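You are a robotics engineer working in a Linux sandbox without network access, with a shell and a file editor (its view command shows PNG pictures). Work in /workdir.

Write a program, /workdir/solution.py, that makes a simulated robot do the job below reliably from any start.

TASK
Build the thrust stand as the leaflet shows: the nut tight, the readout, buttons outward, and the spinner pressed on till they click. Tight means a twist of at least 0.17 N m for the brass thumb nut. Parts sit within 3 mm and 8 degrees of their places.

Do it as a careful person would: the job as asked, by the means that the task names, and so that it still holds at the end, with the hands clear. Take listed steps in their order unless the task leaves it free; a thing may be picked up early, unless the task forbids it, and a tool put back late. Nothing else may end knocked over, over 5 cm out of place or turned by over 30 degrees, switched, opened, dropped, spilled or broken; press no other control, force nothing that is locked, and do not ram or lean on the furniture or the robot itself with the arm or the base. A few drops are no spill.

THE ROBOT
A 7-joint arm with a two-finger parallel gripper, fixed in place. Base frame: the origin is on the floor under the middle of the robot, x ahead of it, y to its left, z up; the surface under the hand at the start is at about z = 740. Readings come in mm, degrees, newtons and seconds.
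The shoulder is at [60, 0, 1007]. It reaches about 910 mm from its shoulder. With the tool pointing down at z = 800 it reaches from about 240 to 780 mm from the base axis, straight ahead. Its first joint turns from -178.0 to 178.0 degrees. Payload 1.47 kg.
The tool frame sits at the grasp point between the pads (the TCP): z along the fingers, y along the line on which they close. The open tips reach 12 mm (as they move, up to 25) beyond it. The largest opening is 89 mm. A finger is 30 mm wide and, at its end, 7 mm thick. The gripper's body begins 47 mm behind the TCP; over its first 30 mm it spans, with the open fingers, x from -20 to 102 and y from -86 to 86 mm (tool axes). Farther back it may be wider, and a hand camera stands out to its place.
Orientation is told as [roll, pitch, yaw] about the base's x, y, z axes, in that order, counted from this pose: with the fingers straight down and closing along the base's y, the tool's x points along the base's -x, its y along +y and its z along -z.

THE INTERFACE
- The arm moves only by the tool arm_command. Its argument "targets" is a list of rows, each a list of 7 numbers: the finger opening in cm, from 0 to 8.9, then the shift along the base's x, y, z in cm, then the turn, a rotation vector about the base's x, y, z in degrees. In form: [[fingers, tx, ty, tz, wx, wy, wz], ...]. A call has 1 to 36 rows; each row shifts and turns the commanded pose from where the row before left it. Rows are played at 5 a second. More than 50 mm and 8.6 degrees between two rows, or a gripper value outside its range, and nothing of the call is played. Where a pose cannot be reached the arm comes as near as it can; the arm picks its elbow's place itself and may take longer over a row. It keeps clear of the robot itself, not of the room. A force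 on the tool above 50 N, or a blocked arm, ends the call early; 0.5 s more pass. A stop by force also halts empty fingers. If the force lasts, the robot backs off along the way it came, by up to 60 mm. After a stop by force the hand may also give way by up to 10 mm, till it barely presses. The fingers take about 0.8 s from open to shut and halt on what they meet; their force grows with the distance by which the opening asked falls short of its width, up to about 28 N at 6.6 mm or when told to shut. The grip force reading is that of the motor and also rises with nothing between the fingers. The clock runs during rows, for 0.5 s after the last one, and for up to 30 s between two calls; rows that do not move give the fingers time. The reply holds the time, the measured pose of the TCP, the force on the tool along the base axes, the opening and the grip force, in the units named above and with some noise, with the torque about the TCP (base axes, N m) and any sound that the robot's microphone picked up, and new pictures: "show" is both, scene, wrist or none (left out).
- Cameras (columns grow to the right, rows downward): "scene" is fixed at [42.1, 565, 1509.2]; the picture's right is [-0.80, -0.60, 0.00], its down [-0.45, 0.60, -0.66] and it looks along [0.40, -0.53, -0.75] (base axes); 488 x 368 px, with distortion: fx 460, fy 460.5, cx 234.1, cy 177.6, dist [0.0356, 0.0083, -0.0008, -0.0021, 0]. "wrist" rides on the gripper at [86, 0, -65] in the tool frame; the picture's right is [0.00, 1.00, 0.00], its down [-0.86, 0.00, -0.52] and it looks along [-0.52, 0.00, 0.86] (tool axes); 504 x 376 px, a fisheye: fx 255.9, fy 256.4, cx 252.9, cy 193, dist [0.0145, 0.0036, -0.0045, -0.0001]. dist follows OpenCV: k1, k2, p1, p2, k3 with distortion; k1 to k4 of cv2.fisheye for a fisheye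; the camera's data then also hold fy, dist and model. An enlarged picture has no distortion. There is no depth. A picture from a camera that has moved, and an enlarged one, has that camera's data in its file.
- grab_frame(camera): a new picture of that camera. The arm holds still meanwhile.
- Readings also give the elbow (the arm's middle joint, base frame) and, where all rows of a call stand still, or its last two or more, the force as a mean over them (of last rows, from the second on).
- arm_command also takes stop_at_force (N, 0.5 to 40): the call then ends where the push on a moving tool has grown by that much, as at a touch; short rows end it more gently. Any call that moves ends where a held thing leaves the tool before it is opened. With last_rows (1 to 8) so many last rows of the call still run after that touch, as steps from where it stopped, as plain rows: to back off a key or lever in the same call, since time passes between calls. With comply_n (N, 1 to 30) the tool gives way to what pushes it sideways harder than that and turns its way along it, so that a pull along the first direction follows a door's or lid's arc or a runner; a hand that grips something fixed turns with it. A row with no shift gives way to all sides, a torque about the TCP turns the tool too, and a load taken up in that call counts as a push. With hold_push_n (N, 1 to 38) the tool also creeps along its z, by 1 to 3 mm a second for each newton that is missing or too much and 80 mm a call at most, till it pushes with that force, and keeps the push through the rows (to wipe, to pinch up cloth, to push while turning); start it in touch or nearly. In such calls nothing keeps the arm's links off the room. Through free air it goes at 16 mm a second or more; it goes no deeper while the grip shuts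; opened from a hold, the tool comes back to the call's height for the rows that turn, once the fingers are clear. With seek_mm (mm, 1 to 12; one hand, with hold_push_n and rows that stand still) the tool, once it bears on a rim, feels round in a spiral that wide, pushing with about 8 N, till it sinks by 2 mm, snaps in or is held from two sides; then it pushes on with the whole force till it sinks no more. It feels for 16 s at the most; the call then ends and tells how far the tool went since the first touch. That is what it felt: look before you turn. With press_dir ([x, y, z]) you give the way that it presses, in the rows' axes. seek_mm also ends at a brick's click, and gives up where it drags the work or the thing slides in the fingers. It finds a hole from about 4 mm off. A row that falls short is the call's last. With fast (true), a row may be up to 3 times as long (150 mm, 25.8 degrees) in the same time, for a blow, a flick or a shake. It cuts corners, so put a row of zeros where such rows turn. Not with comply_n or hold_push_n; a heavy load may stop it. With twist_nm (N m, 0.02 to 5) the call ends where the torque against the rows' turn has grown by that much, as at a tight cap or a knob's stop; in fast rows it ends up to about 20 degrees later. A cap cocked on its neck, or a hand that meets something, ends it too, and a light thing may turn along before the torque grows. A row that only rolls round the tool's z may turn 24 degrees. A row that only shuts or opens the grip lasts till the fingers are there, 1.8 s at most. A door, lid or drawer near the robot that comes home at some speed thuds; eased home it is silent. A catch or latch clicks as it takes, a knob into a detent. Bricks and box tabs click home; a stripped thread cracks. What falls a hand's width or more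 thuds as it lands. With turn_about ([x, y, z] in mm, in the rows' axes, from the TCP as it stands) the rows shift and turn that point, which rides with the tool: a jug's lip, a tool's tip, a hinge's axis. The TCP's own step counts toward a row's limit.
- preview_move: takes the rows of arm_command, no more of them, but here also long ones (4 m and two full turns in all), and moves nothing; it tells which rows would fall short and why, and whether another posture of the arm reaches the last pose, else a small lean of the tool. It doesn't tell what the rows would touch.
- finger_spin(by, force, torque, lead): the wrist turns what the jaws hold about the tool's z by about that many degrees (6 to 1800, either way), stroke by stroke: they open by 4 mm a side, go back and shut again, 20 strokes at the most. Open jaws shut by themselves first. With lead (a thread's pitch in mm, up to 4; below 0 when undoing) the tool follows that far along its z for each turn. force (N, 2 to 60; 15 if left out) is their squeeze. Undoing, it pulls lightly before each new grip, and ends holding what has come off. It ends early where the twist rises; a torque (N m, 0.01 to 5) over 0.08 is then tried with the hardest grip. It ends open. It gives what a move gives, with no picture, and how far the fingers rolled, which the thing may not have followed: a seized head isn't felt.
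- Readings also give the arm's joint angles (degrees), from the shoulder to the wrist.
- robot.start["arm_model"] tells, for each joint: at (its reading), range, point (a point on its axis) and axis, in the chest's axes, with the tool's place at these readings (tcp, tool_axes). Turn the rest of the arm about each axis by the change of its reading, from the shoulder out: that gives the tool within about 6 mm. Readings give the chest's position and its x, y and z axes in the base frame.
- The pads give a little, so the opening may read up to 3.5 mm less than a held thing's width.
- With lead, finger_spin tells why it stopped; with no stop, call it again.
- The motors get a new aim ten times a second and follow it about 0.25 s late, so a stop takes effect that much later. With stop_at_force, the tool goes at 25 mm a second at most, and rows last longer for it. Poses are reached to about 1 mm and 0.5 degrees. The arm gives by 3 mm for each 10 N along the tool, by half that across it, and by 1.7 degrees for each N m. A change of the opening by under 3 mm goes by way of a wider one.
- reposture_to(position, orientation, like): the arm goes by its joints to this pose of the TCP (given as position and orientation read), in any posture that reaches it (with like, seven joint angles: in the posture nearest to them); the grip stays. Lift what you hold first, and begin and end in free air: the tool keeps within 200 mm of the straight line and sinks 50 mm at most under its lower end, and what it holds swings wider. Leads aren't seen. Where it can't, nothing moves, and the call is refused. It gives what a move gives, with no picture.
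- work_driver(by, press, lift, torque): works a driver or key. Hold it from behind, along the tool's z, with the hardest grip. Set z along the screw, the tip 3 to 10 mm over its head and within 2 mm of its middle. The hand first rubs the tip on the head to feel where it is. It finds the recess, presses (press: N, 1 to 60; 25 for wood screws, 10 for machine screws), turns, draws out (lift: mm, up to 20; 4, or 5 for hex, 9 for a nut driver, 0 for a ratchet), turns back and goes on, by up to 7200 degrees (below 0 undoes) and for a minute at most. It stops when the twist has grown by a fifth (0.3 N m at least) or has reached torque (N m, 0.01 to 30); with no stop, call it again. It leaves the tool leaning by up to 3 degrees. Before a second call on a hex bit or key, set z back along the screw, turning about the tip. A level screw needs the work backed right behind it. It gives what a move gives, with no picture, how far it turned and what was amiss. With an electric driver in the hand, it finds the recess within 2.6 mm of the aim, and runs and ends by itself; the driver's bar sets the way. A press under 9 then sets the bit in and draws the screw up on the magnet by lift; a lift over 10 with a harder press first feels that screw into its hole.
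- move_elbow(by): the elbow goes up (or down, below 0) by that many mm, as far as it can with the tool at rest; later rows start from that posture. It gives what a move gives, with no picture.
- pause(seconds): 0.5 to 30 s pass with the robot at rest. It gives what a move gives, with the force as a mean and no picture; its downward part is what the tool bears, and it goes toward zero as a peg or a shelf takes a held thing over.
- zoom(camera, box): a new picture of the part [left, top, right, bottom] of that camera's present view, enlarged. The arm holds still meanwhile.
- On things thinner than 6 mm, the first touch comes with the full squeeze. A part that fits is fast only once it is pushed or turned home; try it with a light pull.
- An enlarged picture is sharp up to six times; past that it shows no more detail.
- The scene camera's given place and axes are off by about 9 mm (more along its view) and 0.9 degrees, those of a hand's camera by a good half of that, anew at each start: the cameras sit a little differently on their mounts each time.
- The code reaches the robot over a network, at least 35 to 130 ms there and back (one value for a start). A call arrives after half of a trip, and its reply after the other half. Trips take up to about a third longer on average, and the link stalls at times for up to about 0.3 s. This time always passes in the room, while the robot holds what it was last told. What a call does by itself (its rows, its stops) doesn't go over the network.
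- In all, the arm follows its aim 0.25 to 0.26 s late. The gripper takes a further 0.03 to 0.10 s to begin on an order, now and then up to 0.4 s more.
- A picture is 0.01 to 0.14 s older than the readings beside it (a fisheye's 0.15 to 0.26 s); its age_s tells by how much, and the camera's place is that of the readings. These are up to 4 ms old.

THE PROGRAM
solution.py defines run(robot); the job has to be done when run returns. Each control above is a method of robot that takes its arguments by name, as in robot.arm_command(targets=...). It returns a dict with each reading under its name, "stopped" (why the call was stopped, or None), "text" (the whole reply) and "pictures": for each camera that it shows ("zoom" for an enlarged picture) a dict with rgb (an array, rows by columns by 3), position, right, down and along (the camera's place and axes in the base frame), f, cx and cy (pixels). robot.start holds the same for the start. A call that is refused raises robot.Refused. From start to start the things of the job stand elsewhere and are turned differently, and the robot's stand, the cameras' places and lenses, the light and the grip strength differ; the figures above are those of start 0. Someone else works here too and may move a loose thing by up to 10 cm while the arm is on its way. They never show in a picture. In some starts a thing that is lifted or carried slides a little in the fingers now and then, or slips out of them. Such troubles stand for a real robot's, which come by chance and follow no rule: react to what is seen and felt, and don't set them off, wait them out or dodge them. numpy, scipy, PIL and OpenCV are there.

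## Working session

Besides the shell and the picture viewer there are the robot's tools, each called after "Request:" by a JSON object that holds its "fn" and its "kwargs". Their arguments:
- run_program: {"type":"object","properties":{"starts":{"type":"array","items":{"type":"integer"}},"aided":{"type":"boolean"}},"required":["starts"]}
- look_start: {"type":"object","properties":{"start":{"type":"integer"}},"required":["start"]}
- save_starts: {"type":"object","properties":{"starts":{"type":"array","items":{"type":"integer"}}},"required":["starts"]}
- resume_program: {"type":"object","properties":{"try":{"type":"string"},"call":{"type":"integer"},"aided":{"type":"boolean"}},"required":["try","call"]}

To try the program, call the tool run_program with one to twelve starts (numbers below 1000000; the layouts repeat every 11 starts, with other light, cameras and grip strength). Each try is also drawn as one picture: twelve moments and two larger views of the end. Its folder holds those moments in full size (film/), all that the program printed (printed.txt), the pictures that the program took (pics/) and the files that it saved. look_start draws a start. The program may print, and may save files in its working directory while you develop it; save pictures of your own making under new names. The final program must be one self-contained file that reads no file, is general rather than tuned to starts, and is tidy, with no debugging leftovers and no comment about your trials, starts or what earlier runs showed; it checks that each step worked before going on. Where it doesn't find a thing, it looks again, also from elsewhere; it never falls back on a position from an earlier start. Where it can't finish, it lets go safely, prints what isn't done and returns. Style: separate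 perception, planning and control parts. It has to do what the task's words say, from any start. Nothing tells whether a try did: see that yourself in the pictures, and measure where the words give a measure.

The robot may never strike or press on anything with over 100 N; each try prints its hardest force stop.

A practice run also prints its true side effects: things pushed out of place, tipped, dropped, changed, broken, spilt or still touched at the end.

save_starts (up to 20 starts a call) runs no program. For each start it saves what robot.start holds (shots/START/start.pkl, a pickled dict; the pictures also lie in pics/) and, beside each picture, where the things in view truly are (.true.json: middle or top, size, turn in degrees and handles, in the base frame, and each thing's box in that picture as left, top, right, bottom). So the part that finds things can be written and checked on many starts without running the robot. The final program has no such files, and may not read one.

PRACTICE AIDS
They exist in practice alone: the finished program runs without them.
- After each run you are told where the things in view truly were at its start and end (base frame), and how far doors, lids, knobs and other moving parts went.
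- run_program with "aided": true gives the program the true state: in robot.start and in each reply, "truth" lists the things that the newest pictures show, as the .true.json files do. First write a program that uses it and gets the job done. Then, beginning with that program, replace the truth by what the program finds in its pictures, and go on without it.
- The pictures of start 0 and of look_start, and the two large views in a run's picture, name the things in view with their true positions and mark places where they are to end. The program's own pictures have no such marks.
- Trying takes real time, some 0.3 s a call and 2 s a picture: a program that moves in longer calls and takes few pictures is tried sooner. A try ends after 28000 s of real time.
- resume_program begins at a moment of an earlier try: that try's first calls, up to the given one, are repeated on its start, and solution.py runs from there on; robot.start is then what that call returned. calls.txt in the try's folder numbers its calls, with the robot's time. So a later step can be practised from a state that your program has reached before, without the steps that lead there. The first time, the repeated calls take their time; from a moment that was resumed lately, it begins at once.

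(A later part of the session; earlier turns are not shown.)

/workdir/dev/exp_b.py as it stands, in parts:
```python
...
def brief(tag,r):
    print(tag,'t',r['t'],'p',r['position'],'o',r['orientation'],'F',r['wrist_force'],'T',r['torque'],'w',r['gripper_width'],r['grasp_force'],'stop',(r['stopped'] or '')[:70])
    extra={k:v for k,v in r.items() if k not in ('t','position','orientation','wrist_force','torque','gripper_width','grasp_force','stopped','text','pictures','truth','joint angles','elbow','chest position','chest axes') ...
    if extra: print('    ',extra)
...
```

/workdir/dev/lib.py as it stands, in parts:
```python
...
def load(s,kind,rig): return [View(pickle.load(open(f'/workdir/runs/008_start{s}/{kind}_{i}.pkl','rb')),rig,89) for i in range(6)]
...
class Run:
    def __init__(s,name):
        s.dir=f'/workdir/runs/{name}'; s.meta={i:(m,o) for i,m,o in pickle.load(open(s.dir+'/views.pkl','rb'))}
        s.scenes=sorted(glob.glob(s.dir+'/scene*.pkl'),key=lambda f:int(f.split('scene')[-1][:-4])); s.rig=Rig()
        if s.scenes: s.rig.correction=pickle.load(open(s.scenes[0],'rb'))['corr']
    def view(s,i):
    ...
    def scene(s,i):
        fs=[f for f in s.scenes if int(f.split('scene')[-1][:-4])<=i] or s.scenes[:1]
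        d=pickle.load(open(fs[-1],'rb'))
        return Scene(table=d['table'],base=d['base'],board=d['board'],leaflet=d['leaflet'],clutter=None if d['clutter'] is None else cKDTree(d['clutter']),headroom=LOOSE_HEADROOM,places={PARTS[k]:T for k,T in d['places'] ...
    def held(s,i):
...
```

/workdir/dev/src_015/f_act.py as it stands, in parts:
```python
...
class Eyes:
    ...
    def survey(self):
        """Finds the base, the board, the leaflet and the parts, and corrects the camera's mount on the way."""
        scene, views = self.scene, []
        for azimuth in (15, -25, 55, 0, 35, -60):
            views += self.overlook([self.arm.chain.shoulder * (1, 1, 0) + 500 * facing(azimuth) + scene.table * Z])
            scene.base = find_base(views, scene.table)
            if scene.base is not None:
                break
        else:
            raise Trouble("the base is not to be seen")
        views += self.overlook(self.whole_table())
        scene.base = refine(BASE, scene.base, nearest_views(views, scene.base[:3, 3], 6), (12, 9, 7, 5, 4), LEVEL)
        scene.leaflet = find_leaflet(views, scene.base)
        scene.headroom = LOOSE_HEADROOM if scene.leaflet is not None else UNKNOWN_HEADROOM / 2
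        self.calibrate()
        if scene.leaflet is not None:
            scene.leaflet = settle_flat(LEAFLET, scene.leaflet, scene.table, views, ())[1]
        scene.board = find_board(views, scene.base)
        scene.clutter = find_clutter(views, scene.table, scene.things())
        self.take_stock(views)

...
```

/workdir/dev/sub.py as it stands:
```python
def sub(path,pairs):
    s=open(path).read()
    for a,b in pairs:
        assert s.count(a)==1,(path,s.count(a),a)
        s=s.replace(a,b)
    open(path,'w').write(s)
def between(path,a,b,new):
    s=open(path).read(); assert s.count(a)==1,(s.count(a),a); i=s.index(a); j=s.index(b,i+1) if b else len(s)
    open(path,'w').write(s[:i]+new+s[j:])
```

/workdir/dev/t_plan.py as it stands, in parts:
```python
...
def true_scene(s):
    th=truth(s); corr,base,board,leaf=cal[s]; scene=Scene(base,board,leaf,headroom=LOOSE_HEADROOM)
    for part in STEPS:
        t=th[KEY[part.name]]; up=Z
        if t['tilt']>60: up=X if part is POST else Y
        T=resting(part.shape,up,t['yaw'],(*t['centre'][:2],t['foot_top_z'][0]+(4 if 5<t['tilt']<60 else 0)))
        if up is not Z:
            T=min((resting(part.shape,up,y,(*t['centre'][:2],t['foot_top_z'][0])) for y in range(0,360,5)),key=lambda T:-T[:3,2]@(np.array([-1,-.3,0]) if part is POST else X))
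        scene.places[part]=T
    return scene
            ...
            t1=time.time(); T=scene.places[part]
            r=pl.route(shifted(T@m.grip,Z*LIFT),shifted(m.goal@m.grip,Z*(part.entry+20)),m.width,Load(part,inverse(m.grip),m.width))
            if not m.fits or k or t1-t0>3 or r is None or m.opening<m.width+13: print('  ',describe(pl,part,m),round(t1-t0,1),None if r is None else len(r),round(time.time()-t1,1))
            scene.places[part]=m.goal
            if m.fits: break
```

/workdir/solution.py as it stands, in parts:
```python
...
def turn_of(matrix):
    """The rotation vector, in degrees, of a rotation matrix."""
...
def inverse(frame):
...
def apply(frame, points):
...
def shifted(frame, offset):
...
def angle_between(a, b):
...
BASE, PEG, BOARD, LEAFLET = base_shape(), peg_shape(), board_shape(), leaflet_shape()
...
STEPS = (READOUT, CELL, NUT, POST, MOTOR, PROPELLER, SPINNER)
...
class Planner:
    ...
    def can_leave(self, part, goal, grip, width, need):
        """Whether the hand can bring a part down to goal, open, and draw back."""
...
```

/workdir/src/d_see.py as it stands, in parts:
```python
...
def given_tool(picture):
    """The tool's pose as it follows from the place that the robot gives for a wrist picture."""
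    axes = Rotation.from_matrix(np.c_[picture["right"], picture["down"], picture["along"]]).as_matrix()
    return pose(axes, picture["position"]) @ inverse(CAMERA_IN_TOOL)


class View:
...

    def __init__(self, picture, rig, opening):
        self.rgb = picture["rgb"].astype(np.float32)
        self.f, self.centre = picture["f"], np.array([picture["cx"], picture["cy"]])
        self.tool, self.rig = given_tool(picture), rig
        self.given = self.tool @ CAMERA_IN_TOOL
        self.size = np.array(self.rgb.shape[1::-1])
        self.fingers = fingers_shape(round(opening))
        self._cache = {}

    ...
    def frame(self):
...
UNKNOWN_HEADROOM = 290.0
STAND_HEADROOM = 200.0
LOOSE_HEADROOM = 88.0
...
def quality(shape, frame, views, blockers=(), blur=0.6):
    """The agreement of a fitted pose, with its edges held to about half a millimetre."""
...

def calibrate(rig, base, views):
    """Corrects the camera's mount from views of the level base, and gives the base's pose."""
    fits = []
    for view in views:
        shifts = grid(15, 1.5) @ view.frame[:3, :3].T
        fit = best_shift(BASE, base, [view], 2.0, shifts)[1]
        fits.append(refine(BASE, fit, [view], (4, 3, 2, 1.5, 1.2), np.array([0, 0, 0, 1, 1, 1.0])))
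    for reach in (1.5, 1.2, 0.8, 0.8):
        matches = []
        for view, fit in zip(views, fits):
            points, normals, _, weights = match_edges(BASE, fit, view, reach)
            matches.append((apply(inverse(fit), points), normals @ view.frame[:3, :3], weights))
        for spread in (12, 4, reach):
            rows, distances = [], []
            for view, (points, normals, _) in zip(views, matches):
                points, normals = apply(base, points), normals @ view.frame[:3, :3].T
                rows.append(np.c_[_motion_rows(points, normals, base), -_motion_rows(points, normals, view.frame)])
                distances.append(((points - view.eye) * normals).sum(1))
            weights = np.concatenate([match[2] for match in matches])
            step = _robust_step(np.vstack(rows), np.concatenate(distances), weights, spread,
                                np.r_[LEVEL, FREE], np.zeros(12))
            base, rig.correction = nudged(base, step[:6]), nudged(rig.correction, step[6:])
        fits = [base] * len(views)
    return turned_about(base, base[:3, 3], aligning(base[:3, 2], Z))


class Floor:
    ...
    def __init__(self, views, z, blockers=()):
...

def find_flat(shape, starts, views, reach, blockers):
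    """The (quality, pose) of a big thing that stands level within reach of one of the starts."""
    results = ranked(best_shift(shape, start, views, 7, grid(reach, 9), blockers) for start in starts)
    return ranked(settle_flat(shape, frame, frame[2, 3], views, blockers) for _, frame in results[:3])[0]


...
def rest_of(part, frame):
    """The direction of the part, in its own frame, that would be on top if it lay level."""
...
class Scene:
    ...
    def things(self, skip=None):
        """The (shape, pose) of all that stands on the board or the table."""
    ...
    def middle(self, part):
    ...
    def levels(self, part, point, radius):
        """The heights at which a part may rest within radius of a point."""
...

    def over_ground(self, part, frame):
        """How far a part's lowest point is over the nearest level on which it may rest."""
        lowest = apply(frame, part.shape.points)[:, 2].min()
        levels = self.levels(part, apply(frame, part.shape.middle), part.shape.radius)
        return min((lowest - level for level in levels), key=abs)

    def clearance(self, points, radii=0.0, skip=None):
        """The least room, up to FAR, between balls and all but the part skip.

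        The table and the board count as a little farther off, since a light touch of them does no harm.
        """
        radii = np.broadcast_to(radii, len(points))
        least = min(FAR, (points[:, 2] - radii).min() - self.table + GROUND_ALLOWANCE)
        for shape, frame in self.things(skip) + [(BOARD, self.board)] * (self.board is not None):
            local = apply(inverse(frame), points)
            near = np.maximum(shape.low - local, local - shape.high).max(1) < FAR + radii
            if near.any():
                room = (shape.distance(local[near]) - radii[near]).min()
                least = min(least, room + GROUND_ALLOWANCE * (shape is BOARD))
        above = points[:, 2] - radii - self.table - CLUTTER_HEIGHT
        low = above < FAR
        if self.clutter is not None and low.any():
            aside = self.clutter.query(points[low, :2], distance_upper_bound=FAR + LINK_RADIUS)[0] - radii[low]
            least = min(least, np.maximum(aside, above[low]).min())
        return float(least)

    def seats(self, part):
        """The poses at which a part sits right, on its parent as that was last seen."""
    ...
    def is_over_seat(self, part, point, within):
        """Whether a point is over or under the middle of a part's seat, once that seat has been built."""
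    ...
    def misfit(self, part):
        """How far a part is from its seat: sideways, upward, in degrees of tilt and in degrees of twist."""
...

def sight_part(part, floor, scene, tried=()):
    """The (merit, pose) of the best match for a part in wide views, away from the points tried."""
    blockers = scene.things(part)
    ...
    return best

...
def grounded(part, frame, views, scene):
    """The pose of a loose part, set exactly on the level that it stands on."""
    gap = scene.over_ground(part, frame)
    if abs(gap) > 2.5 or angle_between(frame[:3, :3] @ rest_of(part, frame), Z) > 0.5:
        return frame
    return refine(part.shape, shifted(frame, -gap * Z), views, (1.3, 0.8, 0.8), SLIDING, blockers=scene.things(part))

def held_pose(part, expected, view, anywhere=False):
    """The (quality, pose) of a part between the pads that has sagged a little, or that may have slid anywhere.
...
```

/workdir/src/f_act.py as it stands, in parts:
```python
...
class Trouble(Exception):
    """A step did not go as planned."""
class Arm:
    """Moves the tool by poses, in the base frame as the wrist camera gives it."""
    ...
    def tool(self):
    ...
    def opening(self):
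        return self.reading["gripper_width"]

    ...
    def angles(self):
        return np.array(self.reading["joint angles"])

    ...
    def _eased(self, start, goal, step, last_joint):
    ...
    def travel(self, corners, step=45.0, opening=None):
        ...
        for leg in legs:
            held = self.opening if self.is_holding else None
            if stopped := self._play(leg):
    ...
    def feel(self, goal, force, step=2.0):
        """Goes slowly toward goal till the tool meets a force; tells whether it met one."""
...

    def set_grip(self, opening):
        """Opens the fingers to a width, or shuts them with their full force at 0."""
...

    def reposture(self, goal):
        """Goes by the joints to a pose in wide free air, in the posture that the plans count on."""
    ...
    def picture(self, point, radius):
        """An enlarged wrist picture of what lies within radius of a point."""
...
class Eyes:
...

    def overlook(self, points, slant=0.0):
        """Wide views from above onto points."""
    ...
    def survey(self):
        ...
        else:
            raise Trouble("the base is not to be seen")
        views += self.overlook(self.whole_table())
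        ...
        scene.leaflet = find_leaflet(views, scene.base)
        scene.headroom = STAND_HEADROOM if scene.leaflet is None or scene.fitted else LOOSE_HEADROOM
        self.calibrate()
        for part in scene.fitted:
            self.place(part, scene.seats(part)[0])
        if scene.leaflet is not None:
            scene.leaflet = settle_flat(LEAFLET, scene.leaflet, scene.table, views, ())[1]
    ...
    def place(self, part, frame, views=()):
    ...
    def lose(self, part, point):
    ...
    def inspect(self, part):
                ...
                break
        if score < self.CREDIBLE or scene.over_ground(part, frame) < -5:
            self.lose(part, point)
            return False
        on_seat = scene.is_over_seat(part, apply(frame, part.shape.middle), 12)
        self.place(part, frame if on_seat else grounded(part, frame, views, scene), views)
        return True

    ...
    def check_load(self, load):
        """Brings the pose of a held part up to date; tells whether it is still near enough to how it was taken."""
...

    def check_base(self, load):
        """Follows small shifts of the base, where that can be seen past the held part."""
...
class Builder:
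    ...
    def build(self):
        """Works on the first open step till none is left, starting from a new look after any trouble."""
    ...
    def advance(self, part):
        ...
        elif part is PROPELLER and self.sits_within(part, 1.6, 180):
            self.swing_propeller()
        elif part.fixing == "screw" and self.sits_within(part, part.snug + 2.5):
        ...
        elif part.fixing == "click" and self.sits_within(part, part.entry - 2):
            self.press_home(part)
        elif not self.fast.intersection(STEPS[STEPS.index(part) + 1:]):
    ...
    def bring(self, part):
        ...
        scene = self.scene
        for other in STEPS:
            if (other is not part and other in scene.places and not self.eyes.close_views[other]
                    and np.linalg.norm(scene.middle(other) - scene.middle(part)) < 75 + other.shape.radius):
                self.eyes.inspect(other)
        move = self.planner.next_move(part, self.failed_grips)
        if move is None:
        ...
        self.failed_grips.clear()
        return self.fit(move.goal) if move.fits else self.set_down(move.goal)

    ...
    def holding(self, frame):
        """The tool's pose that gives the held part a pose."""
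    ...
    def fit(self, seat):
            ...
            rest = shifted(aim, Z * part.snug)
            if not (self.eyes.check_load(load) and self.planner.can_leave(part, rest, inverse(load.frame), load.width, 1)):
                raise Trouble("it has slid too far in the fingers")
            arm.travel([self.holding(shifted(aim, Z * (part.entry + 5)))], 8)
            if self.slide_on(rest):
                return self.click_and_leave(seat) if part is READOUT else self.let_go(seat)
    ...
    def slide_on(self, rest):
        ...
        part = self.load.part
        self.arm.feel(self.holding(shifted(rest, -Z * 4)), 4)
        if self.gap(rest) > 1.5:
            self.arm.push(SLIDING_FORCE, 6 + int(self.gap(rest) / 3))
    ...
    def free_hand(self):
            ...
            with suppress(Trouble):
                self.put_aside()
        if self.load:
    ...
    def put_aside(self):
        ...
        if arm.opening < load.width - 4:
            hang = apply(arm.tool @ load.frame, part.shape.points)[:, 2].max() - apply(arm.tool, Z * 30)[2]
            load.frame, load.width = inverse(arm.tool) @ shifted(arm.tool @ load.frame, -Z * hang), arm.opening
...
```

```bash
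cd /workdir; cat > /tmp/e.py <<'E'
exec(open('/workdir/dev/sub.py').read())
f='src/f_act.py'
sub(f,[
('held = self.opening if self.is_holding else None','held = self.opening if self.is_holding and opening is None else None'),
('raise Trouble("the base is not to be seen")','raise LookupError("the base is not to be found")'),
('''        scene.headroom = STAND_HEADROOM if scene.leaflet is None or scene.fitted else LOOSE_HEADROOM
        self.calibrate()
        for part in scene.fitted:
            self.place(part, scene.seats(part)[0])
''','''        headroom = LOOSE_HEADROOM if scene.leaflet is not None else UNKNOWN_HEADROOM / 2
        scene.headroom = STAND_HEADROOM if scene.fitted else headroom
        self.calibrate()
        for part in scene.fitted:
            self.place(part, scene.seats(part)[0])
        scene.headroom = headroom
'''),
('''        if score < self.CREDIBLE or scene.over_ground(part, frame) < -5:
            self.lose(part, point)
            return False
        on_seat = scene.is_over_seat(part, apply(frame, part.shape.middle), 12)
        self.place(part, frame if on_seat else grounded(part, frame, views, scene), views)
''','''        if score < self.CREDIBLE or max(scene.over_levels(part, frame)) < -4:
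            self.lose(part, point)
            return False
        self.place(part, grounded(part, frame, views, scene), views)
'''),
('''        for other in STEPS:
            if (other is not part and other in scene.places and not self.eyes.close_views[other]
''','''        for other in STEPS[STEPS.index(part) + 1:]:
            if (other in scene.places and not self.eyes.close_views[other]
'''),
('''            if not (self.eyes.check_load(load) and self.planner.can_leave(part, rest, inverse(load.frame), load.width, 1)):
''','''            is_near = self.eyes.check_load(load)
            if not is_near or not self.planner.can_leave(part, rest, inverse(load.frame), load.width, 1.0):
'''),
('''        self.arm.feel(self.holding(shifted(rest, -Z * 4)), 4)
''','''        if not self.arm.feel(self.holding(shifted(rest, -Z * 7)), 4):
            raise Trouble("nothing is there to bear it")
'''),
('apply(arm.tool, Z * 30)[2]','apply(arm.tool, Z * 18)[2]'),
])
between('src/d_see.py','    def over_ground(self','    def clearance(self','''    def over_levels(self, part, frame):
        """How far a part's lowest point is over each of the levels on which it may rest."""
        lowest = apply(frame, part.shape.points)[:, 2].min()
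        return [lowest - level for level in self.levels(part, apply(frame, part.shape.middle), part.shape.radius)]

''')
sub('src/d_see.py',[('''    gap = scene.over_ground(part, frame)
    if abs(gap) > 2.5 or angle_between(frame[:3, :3] @ rest_of(part, frame), Z) > 0.5:
''','''    gap, lean = min(scene.over_levels(part, frame), key=abs), angle_between(frame[2, :3], rest_of(part, frame))
    if abs(gap) > 2.5 or lean > 0.5 or scene.is_over_seat(part, apply(frame, part.shape.middle), 12):
''')])
E
python3 /tmp/e.py
cat > dev/debug.py <<'E'


# ---- dev only ----
import time as _time, pickle as _pickle, builtins as _bi, traceback as _tb
np.set_printoptions(precision=2,suppress=True,linewidth=200)
_T0=_time.time(); _S={'arm':None,'n':0,'depth':0}
def _show(T): return np.round(np.r_[T[:3,3],Rotation.from_matrix(T[:3,:3]).as_euler('xyz',degrees=True)],1)
def _log(*a):
    arm=_S['arm']
    with open('log.txt','a') as f: _bi.print(f"[{_time.time()-_T0:4.0f} {arm.reading['t'] if arm else 0:5.0f} #{_S['n']}]",*a,file=f)
def _wrap(owner,name,after=None,before=None):
    f=getattr(owner,name) if not isinstance(owner,dict) else owner[name]
    def g(*a,**k):
        if before: before(*a,**k)
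        r=f(*a,**k)
        if after: after(r,*a,**k)
        return r
    if isinstance(owner,dict): owner[name]=g
    else: setattr(owner,name,g)
_G=globals()
def _init(r,self,robot): _S['arm']=self
_wrap(Arm,'__init__',_init)
def _note(r,self,reply):
    _S['n']+=1
    if reply.get('heard') or (r and 'changed by as much' not in r): _log('   note',(r or '')[:90],reply.get('heard'),reply['joint angles'],reply['gripper_width'],reply['position'])
    if 'short' in reply['text']: _log('   SHORT',reply['text'][:300].replace('\n',' '))
_wrap(Arm,'_note',_note)
_S['views']=[]
def _vinit(r,self,picture,rig,opening):
    _S['n']+=1; self.id=_S['n']; _S['views'].append((self.id,{k:picture[k] for k in ('position','right','down','along','f','cx','cy')},opening))
    cv2.imwrite(f'v{self.id:03d}.png',picture['rgb'][:,:,::-1]); _pickle.dump(_S['views'],open('views.pkl','wb'))
_wrap(View,'__init__',_vinit)
def _ids(vs): return [v.id for v in vs]
def _dump(sc,rig):
    _pickle.dump(dict(corr=rig.correction,table=sc.table,base=sc.base,board=sc.board,leaflet=sc.leaflet,peg=sc.peg,places={p.name:T for p,T in sc.places.items()},fitted=[p.name for p in sc.fitted],clutter=None if sc.clutter is None else sc.clutter.data),open(f"scene{_S['n']:03d}.pkl",'wb'))
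_wrap(_G,'calibrate',lambda r,rig,base,views:_log('calib',_show(r),_show(rig.correction),np.array([quality(BASE,r,[v]) for v in views]),_ids(views)))
_wrap(_G,'sight_part',lambda r,part,floor,*a:_log(' sight',part.name,round(r[0],2),None if r[1] is None else _show(r[1]),_ids(floor.views)[0]))
_wrap(_G,'find_flat',lambda r,*a:_log(' flat',round(r[0],2),_show(r[1])))
def _insp0(self,part): _S['i0']=_S['n']; _S['T0']=self.scene.places[part]
def _insp(r,self,part,*a):
    sc=self.scene
    if not r: _log('inspect',part.name,'FAILED',_show(_S['T0']),_S.get('q'),[v[0] for v in _S['views'] if v[0]>_S['i0']]); return _dump(sc,self.arm.rig)
    T=sc.places[part]; vs=self.close_views[part]
    _log('inspect',part.name,_show(T),np.array([quality(part.shape,T,[v],sc.things(part)) for v in vs]),_ids(vs),np.array(sc.misfit(part)) if sc.is_over_seat(part,sc.middle(part),15) else ''); _dump(sc,self.arm.rig)
_wrap(Eyes,'inspect',_insp,_insp0)
def _conf(r,self,part):
    sc=self.scene; T=sc.places[part]; _log(' confirm',r,_show(T),np.array([quality(part.shape,T,[v],sc.things(part)) for v in self.close_views[part]]) if r else _S.get('q'))
_wrap(Eyes,'confirm',_conf)
def _held(r,part,expected,view,anywhere=False):
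    d=inverse(view.tool); a=apply(d@r[1],part.shape.middle)-apply(d@expected,part.shape.middle)
    _log(' held','ANY' if anywhere else '',view.id,round(r[0],2),round(quality(part.shape,expected,[view]),2),'shift',a,'turn',turn_of((d@r[1]@inverse(d@expected))[:3,:3]))
    _pickle.dump((part.name,expected),open(f'held{view.id:03d}.pkl','wb'))
_wrap(_G,'held_pose',_held)
def _move(m,self,part,failed):
    if m is None: return _log('move NONE')
    a,b=self.scene.places[part]@m.grip,m.goal@m.grip
    _log('move',part.name,'FIT' if m.fits else f'DOWN {_show(m.goal)}',m.width,m.opening,'tilt',round(angle_between(a[:3,2],-Z)),round(angle_between(b[:3,2],-Z)),'at',np.round(m.grip[:3,3]))
_wrap(Planner,'next_move',_move)
def _state(tag):
    def f(r,self,*a,**k):
        arm=_S['arm']; b=_S.get('b'); extra=''
        if b and b.load and _S.get('rest') is not None: extra=f"off {(arm.tool@b.load.frame-_S['rest'])[:3,3]}"
        _log('  ',tag,r if tag!='push' else a,f"err {(arm.tool-arm.aim)[:3,3]}" if not r and tag=='feel' else '','F',arm.reading['wrist_force'],'w',arm.opening,extra)
    return f
for _n in ('feel','push','spin'): _wrap(Arm,_n,_state(_n))
_wrap(Arm,'set_grip',lambda r,self,o:o==0 and _log('   shut',self.opening,self.reading['grasp_force'],self.reading['wrist_force'],self.angles.round()))
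def _binit(r,self,robot): _S['b']=self
_wrap(Builder,'__init__',_binit)
def _slide(self,rest,*a): _S['rest']=rest; _log('   start off',(self.arm.tool@self.load.frame-rest)[:3,3],self.arm.angles.round())
_wrap(Builder,'slide_on',None,_slide)
for _n in ('let_go','set_down'): _wrap(Builder,_n,None,lambda *a:_S.update(rest=None))
for _n in ('press_home','swing_propeller','rake','put_aside','accept'): _wrap(Builder,_n,None,lambda *a,n=_n:_log(n.upper(),*[p.name for p in a[1:]]))
_wrap(Eyes,'overlook',None,lambda self,p,*a:_log('overlook',len(p)))
_wrap(Arm,'reposture',lambda r,self,g:_log('REPOSTURE',self.angles),lambda self,g:_log('twisted',self.angles))
def _cb(self,load): _S['base0']=self.scene.base
_wrap(Eyes,'check_base',lambda r,self,load:_log(' base',_show(self.scene.base),(self.scene.base-_S['base0'])[:2,3],_S['q']),_cb)
_wrap(_G,'quality',lambda r,*a,**k:_S.update(q=round(r,2)))
def _trouble(self,*a): Exception.__init__(self,*a); _log('TROUBLE',*a,_tb.extract_stack()[-3].name,_tb.extract_stack()[-4].name)
Trouble.__init__=_trouble
E
cat > dev/drops.py <<'E'

# ---- dev only: lets go of parts on purpose, to exercise the recovery ----
_D={'rng':None,'count':{}}
_travel=Arm.travel
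def _dropping(self,corners,step=45.0,opening=None):
    b=_S['b']
    if _D['rng'] is None: _D['rng']=np.random.default_rng(int(self.robot.start['pictures']['wrist']['rgb'].sum()))
    rng=_D['rng']
    if b.load and len(corners)>=3 and _D['count'].get(b.load.part,0)<1 and rng.random()<DROP_CHANCE.get(b.load.part.name,0):
        _D['count'][b.load.part]=1
        legs=[self._eased(s,g,step,j) for s,g,j in zip([self.aim]+corners,corners,[self.angles[6]]*2+[0.0]*len(corners))]
        rows=sum(legs,[]); k=int(min(len(rows)-1,len(legs[0])+rng.integers(2,12))); k=min(k,32); out=[]
        for i,t in enumerate(rows[:k+3]):
            g=0 if i<k else min(8.9,(b.load.width+14)/10)
            out.append(np.round(np.r_[g,(t[:3,3]-self.aim[:3,3])/10,turn_of(t[:3,:3]@self.aim[:3,:3].T)],5).tolist()); self.aim=t
        self._note(self.robot.arm_command(targets=out)); self.set_grip(0)
        raise Trouble('TEST DROP')
    return _travel(self,corners,step,opening)
Arm.travel=_dropping
DROP_CHANCE={'readout':.5,'load cell':.5,'thumb nut':.7,'motor post':.7,'motor':.7,'propeller':.5,'spinner':.8}
E
cat > dev/build.sh <<'E'
#!/bin/sh
# build.sh [dev [extra.py ...]]
cd /workdir; cat src/[a-f]_*.py > solution.py
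if [ "$1" = dev ]; then shift; cat dev/debug.py "$@" >> solution.py; fi
python3 -m pyflakes solution.py 2>/dev/null; python3 -c "import ast;ast.parse(open('solution.py').read())"
E
sh dev/build.sh dev; python3 -c "exec(open('/workdir/solution.py').read())"
sed -i "s/leaflet=d\['leaflet'\],/leaflet=d['leaflet'],peg=d.get('peg'),/" dev/lib.py
sed -i 's/Scene(base,board,leaf,/Scene(base=base,board=board,leaflet=leaf,/; s/Load(part,inverse(m.grip),m.width))/Load(part,inverse(m.grip),m.width),0.0)/; s/            if m.fits: break/            if m.fits: break\n        scene.fitted.append(part)/' dev/t_plan.py
(OMP_NUM_THREADS=1 timeout 500 python3 dev/t_plan.py 0 1 2 3 4 5 > /tmp/p1.txt 2>&1 &  OMP_NUM_THREADS=1 timeout 500 python3 dev/t_plan.py 6 7 8 9 10 > /tmp/p2.txt 2>&1; wait); cat /tmp/p1.txt /tmp/p2.txt | cut -c1-200
```

```text
start 0
   motor post  down w22/40 r294 tilt 8->8 up [-0.  0.  1.] q [ 12. -11.   0. 158.  -5.  40. -21.] -> [ 38.  22.   0. 119.   7.  33. 143.] 3.5 3 0.4
   motor post  FIT  w22/40 r538 tilt 0->0 up [-0.  0.  1.] q [ 39.  25.   0. 112.   0.  43. -30.] -> [ 16.   2.   0. 135.   0.  43.  15.] 0.3 3 0.4
start 1
   thumb nut   down w24/42 r724 tilt 7->7 up [-0.  0.  1.] q [25. 61. -0. 58. -4. 54. 27.] -> [ 45.  26.  -0. 119.  -0.  27.   0.] 0.5 3 0.2
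   thumb nut   FIT  w24/42 r544 tilt 0->0 up [-0. -0.  1.] q [ 45.  29.  -0. 111.  -0.  40.  -0.] -> [ 24.  23.  -0. 111.  -0.  46.  -4.] 0.6 3 0.1
   motor post  down w22/40 r717 tilt 8->8 up [-0.  0.  1.] q [ 36.  55.   0.  63.   1.  55. -10.] -> [ 44.  24.  -0. 115.  -0.  33.  -0.] 0.8 3 0.1
   motor post  FIT  w22/40 r558 tilt 0->0 up [-0. -0.  1.] q [ 44.  28.  -0. 107.  -0.  45.  -0.] -> [ 18.  16.  -0. 116.  -0.  48.  20.] 0.3 4 0.3
start 2
   motor post  down w22/40 r369 tilt 0->0 up [1. 0. 0.] q [ 27.   5.   0. 150.  -0.  24.  12.] -> [ 46.  36.  -0. 100.  -0.  44.   0.] 1.0 3 0.2
   motor post  down w22/40 r576 tilt 60->30 up [-0.  0.  1.] q [ 46.  46.  -0. 134.   0. -60.   0.] -> [ 43.  25.   2. 120.  59.  16.  94.] 0.4 None 1.7
   motor post  FIT  w22/40 r595 tilt 0->0 up [0. 0. 1.] q [46. 34. -0. 97. -0. 49. 60.] -> [ 22.  24.  -0. 104.  -0.  52.  18.] 0.3 4 0.3
start 3
   motor post  down w22/40 r723 tilt 8->8 up [-0.  0.  1.] q [ 27.  58.   0.  56.   5.  59. -38.] -> [ 45.  31.   0. 105.  -0.  37.   0.] 0.3 3 0.1
   motor post  FIT  w22/40 r599 tilt 0->0 up [0. 0. 1.] q [45. 35.  0. 95. -0. 50.  0.] -> [ 22.  23.   0. 106.  -0.  51.  21.] 0.3 4 0.3
start 4
start 5
start 6
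   readout     down w60/78 r834 tilt 38->38 up [-0.  0.  1.] q [ 27.  72.  -1.  51. -10.  20.  16.] -> [  0.  35.   0. 123.   0. -16.  -0.] 1.1 3 0.2
   readout     FIT  w60/78 r622 tilt 0->0 up [-0. -0.  1.] q [ 0. 42. -0. 89.  0. 49. -0.] -> [24. 36. -0. 97. -0. 47. 20.] 0.8 3 0.2
   thumb nut   down w24/42 r821 tilt 37->37 up [-0.  0.  1.] q [ 31.  67.   1.  59.  16.  17. -23.] -> [ 42.  37.   0. 118.   0. -13.  -0.] 1.2 3 0.1
   thumb nut   FIT  w24/42 r647 tilt 0->0 up [-0.  0.  1.] q [42. 47. -0. 80. -0. 53. -0.] -> [ 23.  45.  -0.  75.  -0.  60. -10.] 0.4 3 0.1
start 7
   load cell   down w86/89 r805 tilt 30->30 up [0. 1. 0.] q [ 29.  71.  -1.  49. -23.  35.  45.] -> [ 37.  38.  -0. 113.  -0.  -1.   0.] 1.7 3 0.2
   load cell   down w20/38 r642 tilt 53->38 up [1. 0. 0.] q [ 52.  60.  -1.  67. -51.  78. 128.] -> [ -0.  14.   1. 140. 108.  19.  45.] 2.3 3 1.3
   load cell   down w22/40 r487 tilt 38->53 up [-0.  0.  1.] q [-10.  38.   0.  98.  27.  74.  32.] -> [ 37.  46.   0. 118.  -0. -36.  -0.] 2.1 3 1.1
   load cell   FIT  w22/40 r671 tilt 0->0 up [0. 0. 1.] q [37. 52. -0. 70. -0. 57.  0.] -> [ 21.  34.  -0.  97.  -0.  49. -68.] 1.7 4 0.3
   spinner     down w20/33 r727 tilt 8->8 up [-0.  0.  1.] q [   4.   63.   -0.   54.   -5.   57. -140.] -> [ -2.  26.   0. 118.   8.  30. 143.] 0.7 3 0.4
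   spinner     FIT  w20/38 r540 tilt 0->0 up [0. 0. 1.] q [ -2.  29.  -0. 112.  -0.  39.   0.] -> [16. 22. -0. 94. -0. 64. 16.] 0.3 4 0.5
start 8
start 9
start 10
   spinner     down w20/38 r249 tilt 22->22 up [-0.  0.  1.] q [  3.  -3.   0. 158. -18.  45. 160.] -> [-17.  20.  -0. 139.  -0.  -1.   0.] 8.5 3 0.3
   spinner     FIT  w20/38 r513 tilt 0->0 up [-0.  0.  1.] q [-17.  25.  -0. 119.  -0.  36. -90.] -> [  9. -10.   0. 134.  -0.  56. -21.] 0.3 3 0.7
```

```bash
cd /workdir; ls; wc -l src/*.py dev/*.py; cat dev/build.sh
```

```text
dev
pics
runs
shots
solution.py
src
start0
    88 src/a_head.py
   163 src/b_shape.py
   263 src/c_kit.py
   617 src/d_see.py
   369 src/e_plan.py
   632 src/f_act.py
    79 dev/debug.py
    20 dev/drops.py
    70 dev/exp_a.py
    74 dev/exp_b.py
    49 dev/explib.py
    17 dev/fing.py
    18 dev/leaf.py
    41 dev/lib.py
    68 dev/measure.py
    21 dev/measure2.py
    28 dev/measure3.py
    67 dev/pshapes.py
     9 dev/sub.py
    30 dev/t_plan.py
    21 dev/t_spots.py
    13 dev/t_survey.py
    83 dev/tri0.py
  2840 total
#!/bin/sh
# build.sh [dev [extra.py ...]]
cd /workdir; cat src/[a-f]_*.py > solution.py
if [ "$1" = dev ]; then shift; cat dev/debug.py "$@" >> solution.py; fi
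python3 -m pyflakes solution.py 2>/dev/null; python3 -c "import ast;ast.parse(open('solution.py').read())"
```

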